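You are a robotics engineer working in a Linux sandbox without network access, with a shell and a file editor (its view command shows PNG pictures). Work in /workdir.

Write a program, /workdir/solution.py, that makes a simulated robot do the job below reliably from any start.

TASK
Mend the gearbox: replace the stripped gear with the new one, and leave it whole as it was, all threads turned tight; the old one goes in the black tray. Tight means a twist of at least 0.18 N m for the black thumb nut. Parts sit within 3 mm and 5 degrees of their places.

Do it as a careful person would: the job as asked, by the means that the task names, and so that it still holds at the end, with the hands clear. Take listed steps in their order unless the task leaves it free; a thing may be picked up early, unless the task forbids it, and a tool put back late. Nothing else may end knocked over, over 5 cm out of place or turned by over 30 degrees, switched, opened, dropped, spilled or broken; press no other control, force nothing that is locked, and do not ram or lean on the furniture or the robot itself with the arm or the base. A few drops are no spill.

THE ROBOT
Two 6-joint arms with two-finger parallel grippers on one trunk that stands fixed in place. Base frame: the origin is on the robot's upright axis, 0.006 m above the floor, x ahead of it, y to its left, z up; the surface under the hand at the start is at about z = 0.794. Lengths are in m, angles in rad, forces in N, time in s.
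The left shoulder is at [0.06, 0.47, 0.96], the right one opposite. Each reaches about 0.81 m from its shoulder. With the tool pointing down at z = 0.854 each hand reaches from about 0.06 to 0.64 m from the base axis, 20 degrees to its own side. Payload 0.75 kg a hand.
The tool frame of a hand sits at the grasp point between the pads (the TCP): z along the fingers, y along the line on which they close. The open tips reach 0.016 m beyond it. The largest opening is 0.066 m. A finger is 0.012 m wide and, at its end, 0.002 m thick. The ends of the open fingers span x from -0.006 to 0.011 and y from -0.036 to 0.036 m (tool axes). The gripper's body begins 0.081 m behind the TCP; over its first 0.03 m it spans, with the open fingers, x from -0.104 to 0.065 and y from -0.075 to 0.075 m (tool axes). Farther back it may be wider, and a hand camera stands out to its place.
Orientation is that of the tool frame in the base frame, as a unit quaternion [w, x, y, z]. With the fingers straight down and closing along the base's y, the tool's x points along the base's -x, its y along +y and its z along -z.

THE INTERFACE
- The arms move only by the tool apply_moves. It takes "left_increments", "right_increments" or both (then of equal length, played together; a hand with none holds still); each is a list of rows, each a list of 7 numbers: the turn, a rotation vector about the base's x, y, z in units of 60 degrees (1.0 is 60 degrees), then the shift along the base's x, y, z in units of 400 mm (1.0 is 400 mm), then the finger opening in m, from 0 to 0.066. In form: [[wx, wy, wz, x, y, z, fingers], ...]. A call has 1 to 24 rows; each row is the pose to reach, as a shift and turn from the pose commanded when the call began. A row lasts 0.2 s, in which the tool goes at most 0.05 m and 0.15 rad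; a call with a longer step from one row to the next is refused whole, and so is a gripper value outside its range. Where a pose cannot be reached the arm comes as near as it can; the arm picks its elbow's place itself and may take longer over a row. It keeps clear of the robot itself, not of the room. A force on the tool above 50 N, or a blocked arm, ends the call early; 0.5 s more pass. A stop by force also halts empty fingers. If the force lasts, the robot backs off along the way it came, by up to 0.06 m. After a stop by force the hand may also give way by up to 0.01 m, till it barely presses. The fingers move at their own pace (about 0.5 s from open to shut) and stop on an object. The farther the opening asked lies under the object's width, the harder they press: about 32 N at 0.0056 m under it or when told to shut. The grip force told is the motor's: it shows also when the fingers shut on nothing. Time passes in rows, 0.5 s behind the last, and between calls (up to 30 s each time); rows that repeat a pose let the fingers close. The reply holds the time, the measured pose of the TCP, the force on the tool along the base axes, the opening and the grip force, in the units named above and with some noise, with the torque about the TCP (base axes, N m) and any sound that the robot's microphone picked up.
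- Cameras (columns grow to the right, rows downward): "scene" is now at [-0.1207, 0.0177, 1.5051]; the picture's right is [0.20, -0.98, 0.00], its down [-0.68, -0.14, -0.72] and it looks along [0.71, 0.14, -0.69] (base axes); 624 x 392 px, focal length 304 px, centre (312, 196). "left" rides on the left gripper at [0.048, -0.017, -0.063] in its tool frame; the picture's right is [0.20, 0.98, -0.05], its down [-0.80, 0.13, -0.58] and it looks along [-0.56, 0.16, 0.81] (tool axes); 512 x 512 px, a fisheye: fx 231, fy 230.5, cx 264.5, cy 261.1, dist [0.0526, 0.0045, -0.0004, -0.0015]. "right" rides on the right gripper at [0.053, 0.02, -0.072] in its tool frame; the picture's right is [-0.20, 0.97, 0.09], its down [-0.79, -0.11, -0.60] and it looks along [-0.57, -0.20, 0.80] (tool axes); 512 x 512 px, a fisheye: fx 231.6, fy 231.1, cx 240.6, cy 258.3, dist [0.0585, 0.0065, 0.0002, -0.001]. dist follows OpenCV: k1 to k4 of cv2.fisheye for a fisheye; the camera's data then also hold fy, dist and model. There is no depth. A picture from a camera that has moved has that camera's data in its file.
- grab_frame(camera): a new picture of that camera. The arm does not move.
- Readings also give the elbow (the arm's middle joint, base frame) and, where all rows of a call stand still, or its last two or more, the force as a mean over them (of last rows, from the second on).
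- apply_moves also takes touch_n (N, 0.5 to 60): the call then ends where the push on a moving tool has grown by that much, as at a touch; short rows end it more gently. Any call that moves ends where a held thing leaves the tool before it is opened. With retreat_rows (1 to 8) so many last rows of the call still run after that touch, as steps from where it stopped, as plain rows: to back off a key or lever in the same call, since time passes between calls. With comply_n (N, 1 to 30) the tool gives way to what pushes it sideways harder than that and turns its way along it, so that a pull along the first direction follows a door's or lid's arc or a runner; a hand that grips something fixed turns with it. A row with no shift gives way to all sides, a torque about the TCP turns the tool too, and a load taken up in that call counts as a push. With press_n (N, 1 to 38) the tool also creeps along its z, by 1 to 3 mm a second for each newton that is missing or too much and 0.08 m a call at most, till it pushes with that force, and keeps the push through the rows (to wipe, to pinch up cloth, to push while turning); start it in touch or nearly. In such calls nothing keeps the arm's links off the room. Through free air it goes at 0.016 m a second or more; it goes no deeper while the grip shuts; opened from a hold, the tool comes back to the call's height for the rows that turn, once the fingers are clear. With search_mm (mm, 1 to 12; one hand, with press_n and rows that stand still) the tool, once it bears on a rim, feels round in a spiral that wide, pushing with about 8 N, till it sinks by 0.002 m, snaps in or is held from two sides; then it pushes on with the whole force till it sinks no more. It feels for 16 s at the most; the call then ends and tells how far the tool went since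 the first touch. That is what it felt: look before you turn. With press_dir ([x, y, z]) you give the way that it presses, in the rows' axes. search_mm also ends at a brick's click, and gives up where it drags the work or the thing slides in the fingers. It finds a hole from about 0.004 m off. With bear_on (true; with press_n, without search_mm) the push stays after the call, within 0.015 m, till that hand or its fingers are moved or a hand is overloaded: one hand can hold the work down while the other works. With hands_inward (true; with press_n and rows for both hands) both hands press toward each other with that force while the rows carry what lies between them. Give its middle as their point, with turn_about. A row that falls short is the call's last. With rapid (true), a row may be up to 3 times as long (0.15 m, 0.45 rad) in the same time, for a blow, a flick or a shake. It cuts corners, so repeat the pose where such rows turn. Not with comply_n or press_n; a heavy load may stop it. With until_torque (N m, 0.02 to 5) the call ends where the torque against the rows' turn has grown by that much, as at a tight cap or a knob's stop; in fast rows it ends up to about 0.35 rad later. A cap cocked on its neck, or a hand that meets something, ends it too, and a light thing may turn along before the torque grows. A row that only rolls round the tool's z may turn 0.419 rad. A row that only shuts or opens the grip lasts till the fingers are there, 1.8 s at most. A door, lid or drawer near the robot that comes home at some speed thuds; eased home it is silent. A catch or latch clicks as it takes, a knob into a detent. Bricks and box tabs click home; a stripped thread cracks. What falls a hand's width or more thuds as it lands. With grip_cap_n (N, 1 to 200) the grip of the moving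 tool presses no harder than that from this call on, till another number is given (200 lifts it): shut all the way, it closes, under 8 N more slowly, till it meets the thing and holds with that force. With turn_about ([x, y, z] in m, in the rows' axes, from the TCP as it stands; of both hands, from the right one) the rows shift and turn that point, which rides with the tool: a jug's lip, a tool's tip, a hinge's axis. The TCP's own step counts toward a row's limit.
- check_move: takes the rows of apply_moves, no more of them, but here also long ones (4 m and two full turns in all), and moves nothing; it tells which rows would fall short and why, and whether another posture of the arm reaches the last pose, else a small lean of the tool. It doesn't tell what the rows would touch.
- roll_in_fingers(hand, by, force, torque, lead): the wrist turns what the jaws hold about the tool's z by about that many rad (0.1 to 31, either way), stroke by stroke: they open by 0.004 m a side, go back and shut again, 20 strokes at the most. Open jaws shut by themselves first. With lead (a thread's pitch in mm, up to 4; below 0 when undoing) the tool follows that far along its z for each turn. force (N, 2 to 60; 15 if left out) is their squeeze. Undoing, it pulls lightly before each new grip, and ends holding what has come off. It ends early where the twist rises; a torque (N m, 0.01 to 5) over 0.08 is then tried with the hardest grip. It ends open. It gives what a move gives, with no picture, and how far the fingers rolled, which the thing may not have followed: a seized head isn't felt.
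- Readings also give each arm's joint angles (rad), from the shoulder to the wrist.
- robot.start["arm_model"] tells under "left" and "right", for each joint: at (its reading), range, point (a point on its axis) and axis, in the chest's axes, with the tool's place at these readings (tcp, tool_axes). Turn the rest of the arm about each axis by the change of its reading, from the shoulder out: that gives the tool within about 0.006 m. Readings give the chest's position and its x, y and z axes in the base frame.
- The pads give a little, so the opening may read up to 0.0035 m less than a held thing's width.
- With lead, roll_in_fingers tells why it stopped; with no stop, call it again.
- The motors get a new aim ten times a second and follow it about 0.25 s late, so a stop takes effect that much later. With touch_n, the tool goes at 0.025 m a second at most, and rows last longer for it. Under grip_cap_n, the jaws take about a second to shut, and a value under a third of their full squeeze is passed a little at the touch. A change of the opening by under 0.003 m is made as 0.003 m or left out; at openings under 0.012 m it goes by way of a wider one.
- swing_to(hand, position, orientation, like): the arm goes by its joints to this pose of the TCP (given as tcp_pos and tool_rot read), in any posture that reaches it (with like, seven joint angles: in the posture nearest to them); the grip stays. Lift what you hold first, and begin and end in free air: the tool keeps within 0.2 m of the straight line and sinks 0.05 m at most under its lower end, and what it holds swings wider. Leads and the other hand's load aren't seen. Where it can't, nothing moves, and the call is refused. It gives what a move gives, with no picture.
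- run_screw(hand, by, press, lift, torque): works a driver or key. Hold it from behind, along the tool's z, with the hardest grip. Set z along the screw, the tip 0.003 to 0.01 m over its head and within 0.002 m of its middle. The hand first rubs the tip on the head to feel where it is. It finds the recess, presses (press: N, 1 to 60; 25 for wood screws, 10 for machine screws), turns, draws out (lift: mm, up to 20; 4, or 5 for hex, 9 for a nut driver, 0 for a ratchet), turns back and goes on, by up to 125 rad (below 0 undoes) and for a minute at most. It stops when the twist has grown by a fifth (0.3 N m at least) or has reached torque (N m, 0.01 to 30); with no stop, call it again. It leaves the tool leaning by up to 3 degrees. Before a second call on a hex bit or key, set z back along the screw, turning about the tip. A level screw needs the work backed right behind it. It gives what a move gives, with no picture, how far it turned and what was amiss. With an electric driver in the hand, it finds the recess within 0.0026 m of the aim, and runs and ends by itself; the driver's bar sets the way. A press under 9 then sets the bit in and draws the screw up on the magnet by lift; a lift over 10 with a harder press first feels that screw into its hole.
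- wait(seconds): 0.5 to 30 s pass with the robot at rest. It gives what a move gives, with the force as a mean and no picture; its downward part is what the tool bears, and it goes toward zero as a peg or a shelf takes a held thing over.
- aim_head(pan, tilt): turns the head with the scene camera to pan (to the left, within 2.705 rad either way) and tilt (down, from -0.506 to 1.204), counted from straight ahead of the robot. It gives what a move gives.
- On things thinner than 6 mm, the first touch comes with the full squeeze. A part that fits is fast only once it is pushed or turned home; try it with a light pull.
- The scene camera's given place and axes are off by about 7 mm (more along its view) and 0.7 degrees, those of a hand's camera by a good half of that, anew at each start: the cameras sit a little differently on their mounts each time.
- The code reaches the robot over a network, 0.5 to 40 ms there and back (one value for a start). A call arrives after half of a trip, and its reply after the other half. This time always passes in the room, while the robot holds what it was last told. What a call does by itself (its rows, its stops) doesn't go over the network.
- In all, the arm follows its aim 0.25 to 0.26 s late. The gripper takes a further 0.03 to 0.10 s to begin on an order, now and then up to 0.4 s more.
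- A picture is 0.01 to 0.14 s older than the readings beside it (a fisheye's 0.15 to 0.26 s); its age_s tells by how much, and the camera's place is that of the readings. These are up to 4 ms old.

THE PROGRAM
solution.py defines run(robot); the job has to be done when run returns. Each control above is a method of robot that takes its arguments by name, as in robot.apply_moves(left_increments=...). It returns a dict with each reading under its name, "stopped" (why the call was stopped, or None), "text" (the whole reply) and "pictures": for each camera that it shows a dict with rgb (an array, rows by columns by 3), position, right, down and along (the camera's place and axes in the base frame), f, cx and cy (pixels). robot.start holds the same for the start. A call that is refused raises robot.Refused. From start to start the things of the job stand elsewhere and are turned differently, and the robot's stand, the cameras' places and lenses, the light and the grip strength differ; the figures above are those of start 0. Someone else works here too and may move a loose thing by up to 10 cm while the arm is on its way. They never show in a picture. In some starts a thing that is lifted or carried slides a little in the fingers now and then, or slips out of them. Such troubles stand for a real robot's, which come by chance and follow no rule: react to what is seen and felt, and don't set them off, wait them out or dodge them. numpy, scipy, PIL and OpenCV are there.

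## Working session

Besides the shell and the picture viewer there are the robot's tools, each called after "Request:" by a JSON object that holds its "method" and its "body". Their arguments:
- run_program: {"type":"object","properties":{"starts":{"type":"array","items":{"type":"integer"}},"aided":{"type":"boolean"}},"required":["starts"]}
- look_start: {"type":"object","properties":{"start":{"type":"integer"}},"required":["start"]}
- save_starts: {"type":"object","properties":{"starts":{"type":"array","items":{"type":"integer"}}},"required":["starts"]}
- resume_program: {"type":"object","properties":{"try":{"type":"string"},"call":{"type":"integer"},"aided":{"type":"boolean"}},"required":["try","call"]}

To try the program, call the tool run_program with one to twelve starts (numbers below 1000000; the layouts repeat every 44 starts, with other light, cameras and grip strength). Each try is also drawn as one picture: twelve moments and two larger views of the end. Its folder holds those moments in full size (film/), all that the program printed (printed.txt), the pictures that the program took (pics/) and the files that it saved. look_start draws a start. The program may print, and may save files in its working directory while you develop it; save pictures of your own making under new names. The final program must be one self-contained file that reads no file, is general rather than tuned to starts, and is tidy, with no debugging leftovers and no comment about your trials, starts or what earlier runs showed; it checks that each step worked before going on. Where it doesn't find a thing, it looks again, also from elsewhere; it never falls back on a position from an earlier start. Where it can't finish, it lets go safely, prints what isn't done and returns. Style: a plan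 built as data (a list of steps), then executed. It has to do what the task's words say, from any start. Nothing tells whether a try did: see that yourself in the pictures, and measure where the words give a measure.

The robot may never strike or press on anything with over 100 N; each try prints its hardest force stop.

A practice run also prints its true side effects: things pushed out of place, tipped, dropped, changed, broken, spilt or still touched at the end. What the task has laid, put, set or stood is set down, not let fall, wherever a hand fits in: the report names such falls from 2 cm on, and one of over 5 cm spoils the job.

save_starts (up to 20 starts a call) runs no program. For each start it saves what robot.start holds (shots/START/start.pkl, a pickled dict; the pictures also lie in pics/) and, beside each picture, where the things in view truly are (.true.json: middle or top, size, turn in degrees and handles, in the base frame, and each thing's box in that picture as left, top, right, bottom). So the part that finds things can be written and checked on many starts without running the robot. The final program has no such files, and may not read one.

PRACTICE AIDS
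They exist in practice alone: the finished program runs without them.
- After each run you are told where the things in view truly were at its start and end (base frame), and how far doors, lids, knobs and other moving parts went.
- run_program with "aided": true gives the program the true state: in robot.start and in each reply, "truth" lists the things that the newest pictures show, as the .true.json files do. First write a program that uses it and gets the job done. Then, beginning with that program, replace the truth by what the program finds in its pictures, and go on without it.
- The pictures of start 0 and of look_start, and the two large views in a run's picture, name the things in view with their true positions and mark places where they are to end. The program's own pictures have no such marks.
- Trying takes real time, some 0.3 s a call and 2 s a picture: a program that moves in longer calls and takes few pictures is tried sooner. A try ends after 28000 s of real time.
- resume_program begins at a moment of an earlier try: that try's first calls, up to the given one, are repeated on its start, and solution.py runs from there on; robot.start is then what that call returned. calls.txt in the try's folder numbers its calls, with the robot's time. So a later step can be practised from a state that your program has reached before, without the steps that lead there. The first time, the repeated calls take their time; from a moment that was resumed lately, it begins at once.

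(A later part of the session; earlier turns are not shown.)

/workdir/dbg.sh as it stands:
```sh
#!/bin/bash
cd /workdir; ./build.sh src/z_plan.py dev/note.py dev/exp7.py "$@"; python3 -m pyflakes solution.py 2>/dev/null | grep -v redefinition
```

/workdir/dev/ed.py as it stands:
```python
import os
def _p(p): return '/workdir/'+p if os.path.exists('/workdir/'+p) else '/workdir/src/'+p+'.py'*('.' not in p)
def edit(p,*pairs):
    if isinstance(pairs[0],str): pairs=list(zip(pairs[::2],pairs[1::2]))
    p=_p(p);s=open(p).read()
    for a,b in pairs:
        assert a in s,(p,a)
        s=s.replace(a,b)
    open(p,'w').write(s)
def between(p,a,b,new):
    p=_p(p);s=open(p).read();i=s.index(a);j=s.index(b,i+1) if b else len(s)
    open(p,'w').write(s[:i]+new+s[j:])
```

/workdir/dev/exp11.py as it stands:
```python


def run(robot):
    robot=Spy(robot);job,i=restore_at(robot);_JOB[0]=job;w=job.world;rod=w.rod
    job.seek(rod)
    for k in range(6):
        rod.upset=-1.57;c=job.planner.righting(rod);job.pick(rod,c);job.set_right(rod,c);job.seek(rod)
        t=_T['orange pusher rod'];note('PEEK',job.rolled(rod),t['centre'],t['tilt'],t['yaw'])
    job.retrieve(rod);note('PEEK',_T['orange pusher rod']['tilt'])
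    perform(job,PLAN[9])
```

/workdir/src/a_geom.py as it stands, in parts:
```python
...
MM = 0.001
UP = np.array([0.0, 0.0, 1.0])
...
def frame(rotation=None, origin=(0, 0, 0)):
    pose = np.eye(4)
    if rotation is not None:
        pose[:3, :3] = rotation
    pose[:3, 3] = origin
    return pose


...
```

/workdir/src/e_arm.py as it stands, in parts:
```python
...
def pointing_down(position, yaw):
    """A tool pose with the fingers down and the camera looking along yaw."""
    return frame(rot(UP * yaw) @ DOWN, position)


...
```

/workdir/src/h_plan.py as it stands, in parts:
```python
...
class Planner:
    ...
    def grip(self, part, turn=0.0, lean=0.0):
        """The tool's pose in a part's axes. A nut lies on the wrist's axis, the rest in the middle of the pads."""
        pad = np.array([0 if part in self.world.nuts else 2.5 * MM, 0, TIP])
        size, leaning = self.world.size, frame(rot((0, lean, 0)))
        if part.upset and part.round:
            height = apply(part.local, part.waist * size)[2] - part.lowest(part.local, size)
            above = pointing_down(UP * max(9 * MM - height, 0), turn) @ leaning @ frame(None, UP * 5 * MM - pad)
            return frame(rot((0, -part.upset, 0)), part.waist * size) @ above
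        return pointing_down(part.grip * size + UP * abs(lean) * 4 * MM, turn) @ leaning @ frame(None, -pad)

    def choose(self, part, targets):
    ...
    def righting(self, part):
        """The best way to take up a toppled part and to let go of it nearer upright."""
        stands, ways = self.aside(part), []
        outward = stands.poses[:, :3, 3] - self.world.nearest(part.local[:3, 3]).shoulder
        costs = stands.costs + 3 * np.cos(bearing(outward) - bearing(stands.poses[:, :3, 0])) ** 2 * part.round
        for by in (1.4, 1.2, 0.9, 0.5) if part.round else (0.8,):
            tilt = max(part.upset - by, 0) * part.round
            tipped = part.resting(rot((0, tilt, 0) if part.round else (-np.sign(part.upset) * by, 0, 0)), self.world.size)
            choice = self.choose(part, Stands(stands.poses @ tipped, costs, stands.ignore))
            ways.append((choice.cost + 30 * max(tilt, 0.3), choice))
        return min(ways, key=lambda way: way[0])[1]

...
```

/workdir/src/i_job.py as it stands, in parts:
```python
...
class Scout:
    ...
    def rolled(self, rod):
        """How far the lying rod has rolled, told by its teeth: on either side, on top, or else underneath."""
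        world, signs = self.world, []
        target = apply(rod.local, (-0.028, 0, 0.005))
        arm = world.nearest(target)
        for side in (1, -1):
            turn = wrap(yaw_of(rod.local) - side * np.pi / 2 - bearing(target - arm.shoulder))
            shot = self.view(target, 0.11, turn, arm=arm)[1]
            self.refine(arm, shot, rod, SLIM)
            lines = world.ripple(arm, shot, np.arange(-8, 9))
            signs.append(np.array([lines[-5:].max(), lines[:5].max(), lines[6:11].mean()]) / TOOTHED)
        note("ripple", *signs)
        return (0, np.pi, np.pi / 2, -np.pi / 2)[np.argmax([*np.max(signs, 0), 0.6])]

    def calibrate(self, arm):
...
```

```bash
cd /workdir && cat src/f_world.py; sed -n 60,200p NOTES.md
```

```text
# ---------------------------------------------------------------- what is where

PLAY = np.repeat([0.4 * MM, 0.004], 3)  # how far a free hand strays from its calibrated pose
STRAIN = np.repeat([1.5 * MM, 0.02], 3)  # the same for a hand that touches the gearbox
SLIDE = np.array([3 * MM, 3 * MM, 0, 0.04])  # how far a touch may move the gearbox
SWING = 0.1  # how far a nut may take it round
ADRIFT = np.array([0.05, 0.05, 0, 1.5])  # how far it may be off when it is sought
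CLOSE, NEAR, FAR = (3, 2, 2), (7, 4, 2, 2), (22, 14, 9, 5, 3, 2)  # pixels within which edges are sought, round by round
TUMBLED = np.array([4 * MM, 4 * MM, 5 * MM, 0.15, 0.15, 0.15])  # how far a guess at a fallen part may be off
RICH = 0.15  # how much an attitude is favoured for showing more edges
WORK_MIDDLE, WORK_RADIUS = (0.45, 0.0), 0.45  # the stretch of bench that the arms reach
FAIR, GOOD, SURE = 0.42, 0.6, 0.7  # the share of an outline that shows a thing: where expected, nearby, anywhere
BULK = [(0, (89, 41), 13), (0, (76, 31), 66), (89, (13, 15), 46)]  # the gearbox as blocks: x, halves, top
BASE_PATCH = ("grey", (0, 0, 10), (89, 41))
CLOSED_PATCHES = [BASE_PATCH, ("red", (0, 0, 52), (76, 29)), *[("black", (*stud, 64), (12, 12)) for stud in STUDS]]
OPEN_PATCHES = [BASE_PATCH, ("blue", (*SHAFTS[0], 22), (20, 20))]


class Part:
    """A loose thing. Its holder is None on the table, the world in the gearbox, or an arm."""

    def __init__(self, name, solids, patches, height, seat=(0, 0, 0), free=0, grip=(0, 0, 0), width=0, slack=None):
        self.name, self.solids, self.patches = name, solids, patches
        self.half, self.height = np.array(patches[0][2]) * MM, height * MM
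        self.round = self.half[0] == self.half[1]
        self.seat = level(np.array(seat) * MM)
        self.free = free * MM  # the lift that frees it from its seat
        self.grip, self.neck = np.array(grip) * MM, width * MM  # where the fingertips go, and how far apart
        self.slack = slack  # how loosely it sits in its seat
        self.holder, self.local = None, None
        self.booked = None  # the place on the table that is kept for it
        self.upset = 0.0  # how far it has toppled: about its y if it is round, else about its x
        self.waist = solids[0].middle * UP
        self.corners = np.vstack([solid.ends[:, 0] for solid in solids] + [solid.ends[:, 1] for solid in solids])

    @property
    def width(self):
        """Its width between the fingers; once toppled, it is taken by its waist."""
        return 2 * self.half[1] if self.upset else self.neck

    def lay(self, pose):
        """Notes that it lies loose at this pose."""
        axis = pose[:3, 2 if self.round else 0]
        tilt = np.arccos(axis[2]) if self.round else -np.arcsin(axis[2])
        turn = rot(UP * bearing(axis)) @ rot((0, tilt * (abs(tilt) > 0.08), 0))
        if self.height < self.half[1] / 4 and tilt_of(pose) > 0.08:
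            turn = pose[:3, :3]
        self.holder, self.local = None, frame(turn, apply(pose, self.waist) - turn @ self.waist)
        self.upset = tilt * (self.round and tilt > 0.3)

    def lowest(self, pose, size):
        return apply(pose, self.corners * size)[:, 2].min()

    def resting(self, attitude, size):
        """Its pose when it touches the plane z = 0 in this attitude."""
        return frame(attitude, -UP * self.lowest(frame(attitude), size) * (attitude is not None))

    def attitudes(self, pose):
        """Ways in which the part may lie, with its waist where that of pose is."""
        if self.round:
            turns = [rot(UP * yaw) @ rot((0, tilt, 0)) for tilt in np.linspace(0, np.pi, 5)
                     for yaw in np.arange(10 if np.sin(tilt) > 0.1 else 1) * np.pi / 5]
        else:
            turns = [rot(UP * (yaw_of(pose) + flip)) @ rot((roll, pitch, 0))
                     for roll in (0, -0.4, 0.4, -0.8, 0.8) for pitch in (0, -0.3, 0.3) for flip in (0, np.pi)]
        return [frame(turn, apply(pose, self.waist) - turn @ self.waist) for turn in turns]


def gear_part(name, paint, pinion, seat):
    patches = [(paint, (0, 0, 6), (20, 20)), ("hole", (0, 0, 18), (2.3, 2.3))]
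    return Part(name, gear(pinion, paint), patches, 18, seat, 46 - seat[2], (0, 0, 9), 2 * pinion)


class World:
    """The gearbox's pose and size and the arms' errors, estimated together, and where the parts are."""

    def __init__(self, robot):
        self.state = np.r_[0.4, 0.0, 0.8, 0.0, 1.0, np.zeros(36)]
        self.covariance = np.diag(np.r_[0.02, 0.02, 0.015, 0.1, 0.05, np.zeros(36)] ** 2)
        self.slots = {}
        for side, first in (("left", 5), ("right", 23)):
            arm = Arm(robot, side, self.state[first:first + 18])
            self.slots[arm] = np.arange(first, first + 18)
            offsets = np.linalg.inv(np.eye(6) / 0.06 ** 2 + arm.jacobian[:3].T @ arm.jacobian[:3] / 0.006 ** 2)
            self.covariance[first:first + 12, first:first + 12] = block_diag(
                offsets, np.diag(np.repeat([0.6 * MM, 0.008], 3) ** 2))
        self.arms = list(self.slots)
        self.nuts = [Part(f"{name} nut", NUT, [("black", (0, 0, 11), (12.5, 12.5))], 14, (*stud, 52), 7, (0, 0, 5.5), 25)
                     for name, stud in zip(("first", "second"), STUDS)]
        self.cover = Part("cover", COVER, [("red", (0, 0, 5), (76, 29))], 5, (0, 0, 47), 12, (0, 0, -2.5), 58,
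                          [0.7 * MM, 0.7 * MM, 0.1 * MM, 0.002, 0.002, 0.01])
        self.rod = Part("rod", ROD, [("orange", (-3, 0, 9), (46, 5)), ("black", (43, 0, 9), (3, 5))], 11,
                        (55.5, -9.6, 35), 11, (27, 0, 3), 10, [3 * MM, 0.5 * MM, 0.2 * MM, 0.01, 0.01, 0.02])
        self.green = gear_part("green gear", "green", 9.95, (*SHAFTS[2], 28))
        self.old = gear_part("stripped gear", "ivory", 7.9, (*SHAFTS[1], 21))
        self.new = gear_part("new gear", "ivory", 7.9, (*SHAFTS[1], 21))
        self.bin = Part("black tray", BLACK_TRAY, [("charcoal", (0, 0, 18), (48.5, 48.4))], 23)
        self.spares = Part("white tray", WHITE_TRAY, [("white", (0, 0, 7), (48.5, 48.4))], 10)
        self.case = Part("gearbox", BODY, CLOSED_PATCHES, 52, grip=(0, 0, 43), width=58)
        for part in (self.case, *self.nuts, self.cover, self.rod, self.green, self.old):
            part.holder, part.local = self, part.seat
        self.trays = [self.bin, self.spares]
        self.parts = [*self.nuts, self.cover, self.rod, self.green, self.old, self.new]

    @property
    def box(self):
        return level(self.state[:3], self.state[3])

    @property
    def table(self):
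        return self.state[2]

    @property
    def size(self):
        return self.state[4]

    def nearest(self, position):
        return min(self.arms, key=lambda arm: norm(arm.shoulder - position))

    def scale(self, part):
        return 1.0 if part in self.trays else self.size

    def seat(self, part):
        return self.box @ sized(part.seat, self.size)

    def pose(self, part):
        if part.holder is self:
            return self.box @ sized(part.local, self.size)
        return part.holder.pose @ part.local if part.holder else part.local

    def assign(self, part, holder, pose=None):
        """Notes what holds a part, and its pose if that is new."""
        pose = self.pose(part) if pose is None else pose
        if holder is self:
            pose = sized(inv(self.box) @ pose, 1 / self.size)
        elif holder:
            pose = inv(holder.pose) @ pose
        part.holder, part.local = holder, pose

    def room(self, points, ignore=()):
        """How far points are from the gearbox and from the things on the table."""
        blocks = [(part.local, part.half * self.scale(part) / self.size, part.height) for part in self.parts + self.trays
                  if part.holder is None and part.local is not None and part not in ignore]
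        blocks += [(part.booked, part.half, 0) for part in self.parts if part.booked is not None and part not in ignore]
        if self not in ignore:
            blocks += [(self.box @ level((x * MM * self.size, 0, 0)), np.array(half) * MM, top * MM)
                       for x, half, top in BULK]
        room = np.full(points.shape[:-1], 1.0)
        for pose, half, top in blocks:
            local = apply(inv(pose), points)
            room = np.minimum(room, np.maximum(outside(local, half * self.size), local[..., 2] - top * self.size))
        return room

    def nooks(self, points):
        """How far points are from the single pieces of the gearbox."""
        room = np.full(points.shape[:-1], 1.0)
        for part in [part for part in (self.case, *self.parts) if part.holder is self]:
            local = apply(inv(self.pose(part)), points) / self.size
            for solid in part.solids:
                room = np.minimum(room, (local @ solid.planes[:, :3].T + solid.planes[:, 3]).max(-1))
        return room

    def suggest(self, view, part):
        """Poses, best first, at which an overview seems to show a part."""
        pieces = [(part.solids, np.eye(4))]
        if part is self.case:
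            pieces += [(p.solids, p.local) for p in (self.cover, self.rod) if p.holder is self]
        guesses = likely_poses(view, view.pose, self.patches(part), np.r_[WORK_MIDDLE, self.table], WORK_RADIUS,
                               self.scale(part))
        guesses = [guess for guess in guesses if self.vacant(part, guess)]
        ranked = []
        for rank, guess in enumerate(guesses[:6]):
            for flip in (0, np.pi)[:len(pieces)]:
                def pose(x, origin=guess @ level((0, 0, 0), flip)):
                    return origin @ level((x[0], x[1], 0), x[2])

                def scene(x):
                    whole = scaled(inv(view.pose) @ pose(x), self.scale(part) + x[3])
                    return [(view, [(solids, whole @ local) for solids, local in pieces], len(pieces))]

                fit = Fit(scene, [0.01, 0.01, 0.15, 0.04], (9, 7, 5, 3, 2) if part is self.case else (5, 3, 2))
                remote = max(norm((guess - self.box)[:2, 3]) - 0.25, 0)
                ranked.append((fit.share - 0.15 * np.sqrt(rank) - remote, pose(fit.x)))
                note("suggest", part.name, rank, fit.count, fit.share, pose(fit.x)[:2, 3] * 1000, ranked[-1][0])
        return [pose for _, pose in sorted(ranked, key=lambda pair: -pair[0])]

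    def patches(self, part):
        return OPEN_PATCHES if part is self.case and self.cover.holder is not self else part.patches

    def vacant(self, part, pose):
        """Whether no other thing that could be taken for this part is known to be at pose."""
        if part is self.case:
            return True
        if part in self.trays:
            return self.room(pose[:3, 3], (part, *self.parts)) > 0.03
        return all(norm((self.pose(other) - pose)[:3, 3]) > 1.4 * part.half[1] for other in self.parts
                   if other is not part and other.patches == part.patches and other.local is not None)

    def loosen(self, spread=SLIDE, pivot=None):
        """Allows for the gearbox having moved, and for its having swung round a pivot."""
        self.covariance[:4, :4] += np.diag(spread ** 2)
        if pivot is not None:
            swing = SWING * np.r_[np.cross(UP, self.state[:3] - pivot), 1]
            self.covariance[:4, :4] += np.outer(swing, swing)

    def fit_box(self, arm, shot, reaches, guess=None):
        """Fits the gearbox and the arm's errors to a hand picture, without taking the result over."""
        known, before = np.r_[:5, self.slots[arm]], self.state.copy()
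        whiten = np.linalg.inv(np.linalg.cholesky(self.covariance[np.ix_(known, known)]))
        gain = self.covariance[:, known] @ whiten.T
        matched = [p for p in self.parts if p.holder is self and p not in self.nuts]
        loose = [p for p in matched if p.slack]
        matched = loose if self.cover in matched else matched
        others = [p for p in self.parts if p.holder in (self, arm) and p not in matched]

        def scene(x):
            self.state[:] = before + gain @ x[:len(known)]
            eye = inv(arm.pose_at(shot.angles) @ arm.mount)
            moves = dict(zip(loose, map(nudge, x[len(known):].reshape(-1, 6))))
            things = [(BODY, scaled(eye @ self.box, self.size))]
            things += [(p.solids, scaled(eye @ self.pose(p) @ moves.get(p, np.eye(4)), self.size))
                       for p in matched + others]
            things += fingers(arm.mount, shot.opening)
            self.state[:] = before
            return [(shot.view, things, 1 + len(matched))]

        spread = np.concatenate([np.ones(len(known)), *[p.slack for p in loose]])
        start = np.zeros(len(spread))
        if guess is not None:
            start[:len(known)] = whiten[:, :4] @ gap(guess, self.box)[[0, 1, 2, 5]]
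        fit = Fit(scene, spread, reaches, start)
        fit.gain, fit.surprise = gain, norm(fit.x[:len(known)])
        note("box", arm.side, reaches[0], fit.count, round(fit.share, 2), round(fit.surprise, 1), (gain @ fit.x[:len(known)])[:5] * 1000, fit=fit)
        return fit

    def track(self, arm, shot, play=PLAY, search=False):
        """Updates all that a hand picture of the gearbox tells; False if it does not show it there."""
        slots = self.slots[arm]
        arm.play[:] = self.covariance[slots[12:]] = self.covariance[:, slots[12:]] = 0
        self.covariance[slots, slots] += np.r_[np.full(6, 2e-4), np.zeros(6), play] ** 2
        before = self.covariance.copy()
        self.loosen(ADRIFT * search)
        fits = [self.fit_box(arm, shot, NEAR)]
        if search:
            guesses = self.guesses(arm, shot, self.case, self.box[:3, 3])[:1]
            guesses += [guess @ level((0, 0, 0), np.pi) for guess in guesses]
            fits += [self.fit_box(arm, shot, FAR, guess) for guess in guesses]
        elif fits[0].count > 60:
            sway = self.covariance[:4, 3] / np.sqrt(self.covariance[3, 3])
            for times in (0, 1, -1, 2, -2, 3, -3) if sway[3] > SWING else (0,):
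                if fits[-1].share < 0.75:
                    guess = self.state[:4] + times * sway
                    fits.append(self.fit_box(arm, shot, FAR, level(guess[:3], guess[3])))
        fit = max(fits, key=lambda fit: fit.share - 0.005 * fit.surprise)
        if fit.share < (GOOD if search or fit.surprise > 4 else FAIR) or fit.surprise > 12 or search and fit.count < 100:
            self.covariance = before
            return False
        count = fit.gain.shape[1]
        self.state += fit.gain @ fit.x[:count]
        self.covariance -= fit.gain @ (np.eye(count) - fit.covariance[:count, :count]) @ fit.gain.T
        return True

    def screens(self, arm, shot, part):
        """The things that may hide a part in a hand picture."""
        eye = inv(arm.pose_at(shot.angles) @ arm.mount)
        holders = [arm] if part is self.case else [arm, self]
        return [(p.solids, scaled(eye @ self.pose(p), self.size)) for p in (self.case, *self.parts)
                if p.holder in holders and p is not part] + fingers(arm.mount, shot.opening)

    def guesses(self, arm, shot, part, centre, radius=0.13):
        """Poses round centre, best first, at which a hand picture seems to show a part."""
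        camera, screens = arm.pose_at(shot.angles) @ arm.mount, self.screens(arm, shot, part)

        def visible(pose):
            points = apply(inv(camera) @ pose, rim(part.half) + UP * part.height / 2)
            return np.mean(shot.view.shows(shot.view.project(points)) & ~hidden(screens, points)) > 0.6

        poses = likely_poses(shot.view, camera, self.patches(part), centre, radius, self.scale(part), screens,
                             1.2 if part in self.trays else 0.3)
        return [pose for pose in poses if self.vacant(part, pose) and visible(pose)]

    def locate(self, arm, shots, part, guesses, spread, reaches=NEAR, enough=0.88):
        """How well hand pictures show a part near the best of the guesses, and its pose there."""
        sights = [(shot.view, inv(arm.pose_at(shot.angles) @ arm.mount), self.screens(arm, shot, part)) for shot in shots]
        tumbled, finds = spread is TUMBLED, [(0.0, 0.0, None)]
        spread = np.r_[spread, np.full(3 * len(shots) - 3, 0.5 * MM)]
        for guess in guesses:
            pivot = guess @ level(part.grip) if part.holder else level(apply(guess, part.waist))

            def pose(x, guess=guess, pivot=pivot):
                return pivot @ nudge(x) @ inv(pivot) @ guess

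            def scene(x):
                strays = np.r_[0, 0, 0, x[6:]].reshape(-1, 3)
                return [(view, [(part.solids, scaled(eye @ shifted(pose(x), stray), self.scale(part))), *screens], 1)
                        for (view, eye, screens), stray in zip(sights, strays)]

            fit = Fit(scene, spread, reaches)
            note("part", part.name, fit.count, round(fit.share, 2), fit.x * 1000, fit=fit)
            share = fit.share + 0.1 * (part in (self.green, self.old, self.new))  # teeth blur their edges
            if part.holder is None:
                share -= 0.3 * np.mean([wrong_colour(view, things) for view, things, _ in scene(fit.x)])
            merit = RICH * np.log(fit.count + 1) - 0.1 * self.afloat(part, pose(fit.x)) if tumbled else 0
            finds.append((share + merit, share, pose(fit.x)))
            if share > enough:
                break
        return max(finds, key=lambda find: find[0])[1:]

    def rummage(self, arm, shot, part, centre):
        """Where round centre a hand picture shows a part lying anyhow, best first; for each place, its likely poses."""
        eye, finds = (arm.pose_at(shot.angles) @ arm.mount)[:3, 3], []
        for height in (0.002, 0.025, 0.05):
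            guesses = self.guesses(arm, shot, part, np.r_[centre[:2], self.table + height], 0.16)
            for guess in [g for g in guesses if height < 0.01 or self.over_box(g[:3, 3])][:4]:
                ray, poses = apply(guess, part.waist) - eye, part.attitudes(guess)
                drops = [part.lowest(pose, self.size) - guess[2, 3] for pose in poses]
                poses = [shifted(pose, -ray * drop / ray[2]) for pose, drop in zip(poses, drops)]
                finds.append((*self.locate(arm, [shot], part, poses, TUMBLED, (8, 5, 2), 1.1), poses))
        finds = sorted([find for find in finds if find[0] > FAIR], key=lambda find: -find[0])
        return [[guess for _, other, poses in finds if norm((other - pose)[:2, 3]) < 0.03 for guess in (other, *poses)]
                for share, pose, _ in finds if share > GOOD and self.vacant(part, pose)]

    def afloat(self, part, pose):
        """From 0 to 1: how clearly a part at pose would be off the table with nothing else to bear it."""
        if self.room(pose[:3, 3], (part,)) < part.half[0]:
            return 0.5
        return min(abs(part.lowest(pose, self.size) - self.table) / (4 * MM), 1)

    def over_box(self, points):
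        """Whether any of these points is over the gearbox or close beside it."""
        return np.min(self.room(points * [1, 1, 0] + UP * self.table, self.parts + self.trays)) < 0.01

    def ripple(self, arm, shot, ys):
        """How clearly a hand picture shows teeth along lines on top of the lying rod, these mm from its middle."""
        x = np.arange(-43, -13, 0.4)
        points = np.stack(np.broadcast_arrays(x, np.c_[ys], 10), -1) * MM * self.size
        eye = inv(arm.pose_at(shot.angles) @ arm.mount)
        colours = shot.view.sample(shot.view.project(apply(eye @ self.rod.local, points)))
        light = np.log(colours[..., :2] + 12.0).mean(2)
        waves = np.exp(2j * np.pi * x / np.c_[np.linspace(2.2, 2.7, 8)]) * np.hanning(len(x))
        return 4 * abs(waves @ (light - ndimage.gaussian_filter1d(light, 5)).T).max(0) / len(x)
```

```bash
cd /workdir && cat dev/note.py dev/exp7.py dev/exp8.py build.sh; cat dev/g.sh dev/ev.sh; ls runs | tail -20
```

```text
import pickle,os,time as _time
np.set_printoptions(precision=1,suppress=True,linewidth=200)
_LOG=[];_T={};_TN=[None]
_NAMES={'cover':'red gearbox cover','rod':'orange pusher rod','white tray':'white spares tray'}
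def note(*a,fit=None,truth=None):
    a=[round(float(x),4 if abs(x)<.1 else 2) if isinstance(x,(float,np.floating)) else x for x in a]
    if fit is not None:
        view,things,_=fit.scene(fit.x)[0];pts=[]
        for (s,pose),(P,E,N,W,_) in zip(things,fit.matches[0]):
            p=view.project(apply(pose,P));pts.append(np.c_[p,(abs(((p-E)*N).sum(1))<1.2)&(W>.2)])
        with open('fits.pkl','ab') as f: pickle.dump((Spy.n,a[:2],np.vstack(pts).astype('f4'),[t[1] for t in things]),f)
    if truth is not None and _TN[0]:
        for t in _TN[0]:
            if t['name']=='gearbox' and 'centre' in t: a+=['TRUE box',t['centre'],t['yaw'],t['tilt'],'err',(truth.state[:2]-t['centre'][:2])*1000,round((truth.table-t['foot_top_z'][0])*1000,1),round(np.degrees(wrap(truth.state[3]))-t['yaw'],1),round(truth.size,3)]
    with open('log.txt','a') as f: print(f'[{Spy.n}]',*a,file=f)
def tr(*names):
    note('TRUTH',[(t['name'],t['centre'],t['foot_top_z'],t['yaw'],t['tilt']) for t in _TN[0] or [] if 'centre' in t and any(n in t['name'] for n in names)])
class Spy:
    n=0;hook=None
    def __init__(s,r): s.r=r;s.start=r.start;s.Refused=r.Refused;s.last=r.start;s.see(r.start)
    def see(s,r):
        _TN[0]=r.get('truth');_T.update({t['name']:t for t in r.get('truth') or [] if 'centre' in t})
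    def __getattr__(s,k):
        def f(**a):
            if k=='apply_moves' and Spy.hook: Spy.hook(a)
            r=getattr(s.r,k)(**a);Spy.n+=1
            if k=='grab_frame': s.see(r);dump_state(Spy.n,a['camera'])
            else:
                s.last=r
                ex=[l for l in r['text'].split('\n') if not l.startswith(('t:','left_','right_','chest','head ','left joints allow','right joints allow','stops so far','hardest press','stopped in row'))]
                if ex or r['stopped']: note('REPLY',k,r['stopped'],ex)
            with open('calls.pkl','ab') as fh: pickle.dump((Spy.n,k,a,{x:y for x,y in r.items() if x!='pictures'}),fh)
            return r
        return f
_ARM=('aim','sag','band','jaws','resting','bracket','told','angles','opening','jacobian','flicked')
def save(job,i):
    w=job.world
    for a in w.arms:a.take(job.robot.wait(seconds=.5)) if a is w.arms[0] else a.take(w.arms[0].reply)
    def h(p): return None if p.holder is None else 'w' if p.holder is w else w.arms.index(p.holder)
    d=dict(i=i,n=Spy.n,start=job.robot.start,state=w.state.copy(),cov=w.covariance,arms=[{k:getattr(a,k) for k in _ARM} for a in w.arms],
        parts=[(h(p),p.local,p.seat) for p in w.parts+w.trays],bench=job.planner.bench.__dict__ if job.planner else None,T=_T,
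        job={k:v for k,v in job.__dict__.items() if isinstance(v,(np.ndarray,float,int,bool))},booked=[p.booked for p in w.parts])
    pickle.dump(d,open(f'ck{i}.pkl','wb'));note('CHECKPOINT',i,'call',Spy.n,'t',w.arms[0].reply['t'],'cpu',round(_time.process_time()))
def restore(robot):
    """the checkpoint whose time is that of robot.start, from the run named in /workdir/dev/resume.txt"""
    run,i=open('/workdir/dev/resume.txt').read().split()[:2];d=pickle.load(open(f'/workdir/runs/{run}/ck{i}.pkl','rb'))
    now=robot.start;robot.start=d['start'];job=Job(robot);w=job.world;Spy.n=d['n'];_T.update(d['T'])
    w.state[:]=d['state'];w.covariance=d['cov'];job.__dict__.update(d['job'])
    for a,v in zip(w.arms,d['arms']):a.__dict__.update(v);a.take(now)
    for p,(h,l,s) in zip(w.parts+w.trays,d['parts']):p.holder=None if h is None else w if h=='w' else w.arms[h];p.local=l
    for p,b in zip(w.parts,d.get('booked',[])):p.booked=b
    b=Bench.__new__(Bench);b.__dict__.update(d['bench']);b.from_bulk=b.depth(b.from_clutter>-b.BULKY)-b.BULKY;job.planner=Planner(w,b)
    return job,d['i']
def restore_at(robot):
    """the state at picture n (third word of resume.txt); resume at call n-1"""
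    run,i,n=open('/workdir/dev/resume.txt').read().split();now=robot.start;job,i=restore(robot);w=job.world
    with open(f'/workdir/runs/{run}/states.pkl','rb') as f:
        while True:
            s=pickle.load(f)
            if s['n']==int(n):break
    w.state[:]=s['state'];w.covariance=s['cov'];Spy.n=int(n)-1
    for a,v in zip(w.arms,s['arms']):a.__dict__.update(v);a.take(now)
    for p,(h,l,_) in zip(w.parts+w.trays,s['parts']):p.holder=None if h is None else w if h=='w' else w.arms[h];p.local=l
    return job,i
_JOB=[None]
def dump_state(n,camera):
    job=_JOB[0]
    if job is None: return
    w=job.world
    def h(p): return None if p.holder is None else 'w' if p.holder is w else w.arms.index(p.holder)
    import traceback
    d=dict(n=n,camera=camera,state=w.state.copy(),cov=w.covariance,arms=[{k:getattr(a,k) for k in _ARM} for a in w.arms],parts=[(h(p),p.local,p.seat) for p in w.parts+w.trays],booked=[p.booked for p in w.parts],
        stack=[f.name for f in traceback.extract_stack()][:-2])
    with open('states.pkl','ab') as f: pickle.dump(d,f)


def run(robot):
    robot=Spy(robot)
    job,i=restore(robot) if robot.start['t']>0 else (Job(robot),0)
    _JOB[0]=job
    for i in range(i,len(PLAN)):
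        try:perform(job,PLAN[i])
        except Failure as e:
            print('FAILED',i,e)
            with suppress(Failure,Mishap,robot.Refused):job.let_go();job.withdraw()
            return
        save(job,i+1)
    print('DONE')


def true_of(part):
    pos=part.local[:3,3]
    key={'cover':'cover','rod':'pusher rod','green gear':'green','new gear':'new','stripped gear':'stripped'}.get(part.name,'nut')
    c=[t for n,t in _T.items() if key in n]
    return min(c,key=lambda t:norm(t['centre']-pos))
def run(robot):
    robot=Spy(robot);job,i=restore(robot);_JOB[0]=job;w=job.world;pl=job.planner
    note('NAMES',[t['name'] for t in robot.grab_frame(camera='scene')['truth']])
    for part,where in [(w.nuts[0],'ttt'),(w.nuts[1],'ttt'),(w.rod,'ttb'),(w.new,'ttt'),(w.green,'ttb'),(w.cover,'b')]:
        for j,mode in enumerate(where):
            try:
                home=part.local[:3,3].copy()
                choice=pl.choose(part,pl.seat(part));arm=choice.arm;job.pick(part,choice);job.rise(arm)
                if mode=='b':
                    job.travel(arm,job.raised(shifted(job.stand(arm,part,pl.seat(part)),(-.012,.02,0))@inv(part.local)));way=np.zeros(3)
                else:
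                    tgt=job.stand(arm,part,pl.aside(part))[:3,3];way=unit((w.box[:3,3]-tgt)*[1,1,0])*.05*(j!=0)
                    job.travel(arm,job.raised(shifted(arm.pose,(tgt-w.pose(part)[:3,3])*[1,1,0]-way)))
                def hook(a):
                    for row in a[arm.side+'_increments'][2:]:row[6]=pl.opening(part)
                Spy.hook=hook;w.assign(part,None);part.local=shifted(part.local,way)
                try:arm.go(*[shifted(arm.pose,way*k/2) for k in(1,2,3,4)])
                except Mishap:pass
                Spy.hook=None;arm.grip(WIDE);part.local[2,3]=w.table
                for turn in(0,2.1):job.view(part.local[:3,3],.19,turn,arm=arm)
                t=true_of(part);note('DROP',part.name,mode,j,t['name'],t['centre'],t['foot_top_z'],t['tilt'],'moved',(t['centre']-part.local[:3,3])*1000)
                part.local=level((*t['centre'][:2],w.table),yaw_of(part.local))
                for turn in(2.1,0):s=job.view(np.array(t['centre']),.12,turn,arm=arm)
                if t['tilt']>10 or mode=='b' or not job.spot(*s,part):break
            except Mishap as e:
                note('MISHAP',e);Spy.hook=None;job.let_go();break
#!/bin/bash
cd /workdir; cat src/[a-y]_*.py "$@" > solution.py; python3 -m py_compile solution.py
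#!/bin/bash
# g.sh run 'pattern' [width]
grep -E "^\[[0-9]+\] ($2)" /workdir/runs/$1/log.txt | sed 's/TRUE box//; s/  */ /g; s/\[ /[/g' | cut -c1-${3:-120}
#!/bin/bash
# ev.sh RUN a b [exclude]: log lines between calls
awk -v a=$2 -v b=$3 '{n=substr($1,2)+0; if(n>=a&&n<=b)print}' /workdir/runs/$1/log.txt | grep -vE "^\[[0-9]+\] (${4:-go|trim|reach|land|part|box}) " | sed 's/TRUE box//; s/  */ /g; s/\[ /[/g' | cut -c1-140
029_start155
029_start156
029_start157
029_start158
029_start159
030_start160
030_start161
030_start162
030_start163
030_start164
030_start166
030_start168
030_start169
030_start170
030_start172
030_start173
030_start175
031_start169
032_start169
033_start169
```

```bash
cd /workdir && cp -r src src_bak11
cd dev && python3 - <<'E'
from ed import *
edit('h_plan','''        return pointing_down(part.grip * size + UP * abs(lean) * 4 * MM, turn) @ leaning @ frame(None, -pad)
''','''        spot = part.waist if part.upset else part.grip
        return pointing_down(spot * size + UP * abs(lean) * 4 * MM, turn) @ leaning @ frame(None, -pad)
''','else (0.8,):','else (0.92,):')
edit('i_job','''        return (0, np.pi, np.pi / 2, -np.pi / 2)[np.argmax([*np.max(signs, 0), 0.6])]
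''','''        *edges, top = np.max(signs, 0)
        return (0, np.pi, np.pi / 2, -np.pi / 2)[np.argmax([*edges, top * max(top, 1), 0.6])]
''')
E
cd .. && ./dbg.sh dev/exp11.py; cat dev/resume.txt; dev/g.sh 033_start169 'ripple|PEEK' | head -30
```

```text
030_start169 9 654
[735] ripple [3.8 0.1 0.2] [0.7 0.4 0.2]
[735] PEEK 0 [0.457, -0.245, 0.8] 0 29.0
[794] ripple [3.6 0.2 0.4] [0.5 0.3 0.3]
[794] PEEK 0 [0.451, -0.236, 0.8] 0 34.0
[854] ripple [3.4 0.1 0.3] [0.5 0.3 0.2]
[854] PEEK 0 [0.457, -0.24, 0.8] 0 33.0
[913] ripple [3.2 0.1 0.2] [0.5 0.3 0.2]
[913] PEEK 0 [0.453, -0.236, 0.8] 0 32.0
[970] ripple [3.5 0.2 0.4] [0.5 0.3 0.3]
[970] PEEK 0 [0.455, -0.237, 0.8] 0 33.0
[1031] ripple [1.2 0.3 1.7] [0.6 0.3 2.3]
[1031] PEEK 1.57 [0.459, -0.249, 0.799] 90 31.0
[1063] ripple [0.8 0.5 2.4] [0.5 0.5 2.5]
[1121] ripple [0.6 0.3 1.8] [0.5 1.2 1.6]
[1180] ripple [0.6 0.6 2.5] [0.5 1.5 2.4]
[1238] ripple [0.5 0.5 2.3] [0.7 2.1 2.4]
[1295] ripple [1.7 0.3 0.3] [2.3 0.5 0.5]
[1295] PEEK 0
```

Request:
{"method": "resume_program", "body": {"try": "030_start169", "call": 653, "aided": true}}

```text
start 169: the program ran to its end; ended at 1603 s after 535 calls; force stops 0; side effects: the hand isn't clear of pusher rod; picture: runs/034_start169/film.png
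truly, at the start (base frame, m): gearbox middle [0.374, 0.032, 0.823], turned -111.0 degrees; blue gear middle [0.392, 0.064, 0.816], turned -111.0 degrees; new gear middle [0.381, 0.276, 0.807], turned 78.0 degrees; green gear middle [0.373, 0.014, 0.83], turned -111.0 degrees; orange pusher rod middle [0.346, -0.014, 0.833], turned -111.0 degrees; red gearbox cover middle [0.374, 0.032, 0.842], turned -111.0 degrees; black thumb nut middle [0.379, 0.095, 0.851], turned 47.0 degrees; black thumb nut middle [0.37, -0.028, 0.851], turned -162.0 degrees; stripped gear middle [0.383, 0.039, 0.823], turned -111.0 degrees; black tray top [0.448, -0.15, 0.798], turned -65.0 degrees; black tray middle [0.448, -0.15, 0.806], turned -65.0 degrees; white spares tray middle [0.394, 0.251, 0.799], turned -91.0 degrees; gearbox leaflet middle [0.402, 0.573, 0.927], turned -89.0 degrees; dart magazine middle [0.688, -0.128, 0.808], turned -96.0 degrees; yellow pack main plug middle [0.671, 0.335, 0.802], turned 70.0 degrees; charge current dial middle [0.715, 0.17, 0.83], turned to 87.5 degrees (shut 0.0, open 250.0)
truly, at the end (base frame, m): gearbox middle [0.368, 0.027, 0.823], turned -106.0 degrees; blue gear middle [0.383, 0.06, 0.816], turned -106.0 degrees; new gear middle [0.375, 0.035, 0.823], turned -133.0 degrees; green gear middle [0.369, 0.009, 0.83], turned -103.0 degrees; orange pusher rod middle [0.344, -0.023, 0.833], turned -105.0 degrees; red gearbox cover middle [0.333, -0.263, 0.797], turned -90.0 degrees; black thumb nut middle [0.434, 0.153, 0.801], turned -27.0 degrees; black thumb nut middle [0.323, -0.123, 0.801], turned -128.0 degrees; stripped gear middle [0.446, -0.154, 0.807], turned -140.0 degrees; black tray top [0.448, -0.15, 0.798], turned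 -65.0 degrees; black tray middle [0.448, -0.15, 0.806], turned -65.0 degrees; white spares tray middle [0.399, 0.249, 0.799], turned -91.0 degrees; dart magazine middle [0.688, -0.128, 0.808], turned -96.0 degrees; gearbox leaflet middle [0.402, 0.573, 0.927], turned -89.0 degrees; magazine follower middle [0.734, -0.133, 0.808], slid to -0.0 (shut 0.0, open 0.062); upper feed lip middle [0.749, -0.134, 0.816], turned to -0.0 degrees (shut 0.0, open 10.0)
truly, parts that move: charge current dial turns from 0 (shut) to 250 (open) degrees: 87.5 at the start, 87.5 to 87.5 on the way, 87.5 at the end; left flywheel turns from 0 (shut) to 360 (open) degrees: 0 at the start, 0 to 0 on the way, 0 at the end; right flywheel turns from 0 (shut) to 360 (open) degrees: 0 at the start, 0 to 0 on the way, 0 at the end; upper feed lip turns from 0 (shut) to 10 (open) degrees: -0 at the start, -0 to -0 on the way, -0 at the end; rev button slides from 0 (shut) to 2 (open) mm: -0 at the start, -0 to -0 on the way, -0 at the end; magazine follower slides from 0 (shut) to 62 (open) mm: -0 at the start, -0 to -0 on the way, -0 at the end
```

```bash
cd /workdir && dev/g.sh 034_start169 'ripple|PEEK|MISHAP|retrieve|REPLY' | head -30
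```

```text
[739] ripple [3.5 0.2 0.4] [0.6 0.5 0.3]
[739] PEEK 0 [0.452, -0.247, 0.8] 0 31.0
[797] ripple [1.2 0.5 2. ] [0.5 0.3 2.3]
[797] PEEK 1.57 [0.457, -0.247, 0.799] 90 31.0
[856] ripple [0.5 0.3 0.3] [0.4 1.8 0.3]
[856] PEEK 3.14 [0.46, -0.247, 0.8] 180 31.0
[914] ripple [0.6 0.2 0.4] [0.2 0.4 0.2]
[914] PEEK -1.57 [0.459, -0.25, 0.799] 90 31.0
[973] ripple [3.4 0.1 0.4] [0.6 0.3 0.3]
[973] PEEK 0 [0.456, -0.244, 0.8] 0 31.0
[1030] ripple [0.9 0.4 2. ] [0.4 0.5 2.2]
[1030] PEEK 1.57 [0.457, -0.247, 0.799] 90 31.0
[1062] ripple [1.2 0.7 2.2] [0.6 0.4 2.2]
[1062] retrieve rod 1.57 right 9.14 [np.float64(0.0), np.float64(0.92)] [451.1 -261.7 799.8]
[1121] ripple [1.6 0.3 0.2] [2.2 0.6 0.7]
[1121] PEEK 0
```

```bash
cd /workdir; ./dbg.sh; tail -15 solution.py; df -h /workdir | tail -1; du -sh runs
```

```text
    with open('states.pkl','ab') as f: pickle.dump(d,f)


def run(robot):
    robot=Spy(robot)
    job,i=restore(robot) if robot.start['t']>0 else (Job(robot),0)
    _JOB[0]=job
    for i in range(i,len(PLAN)):
        try:perform(job,PLAN[i])
        except Failure as e:
            print('FAILED',i,e)
            with suppress(Failure,Mishap,robot.Refused):job.let_go();job.withdraw()
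            return
        save(job,i+1)
    print('DONE')
/dev/vda        252G   11G   72G  13% /
7.9G	runs
```

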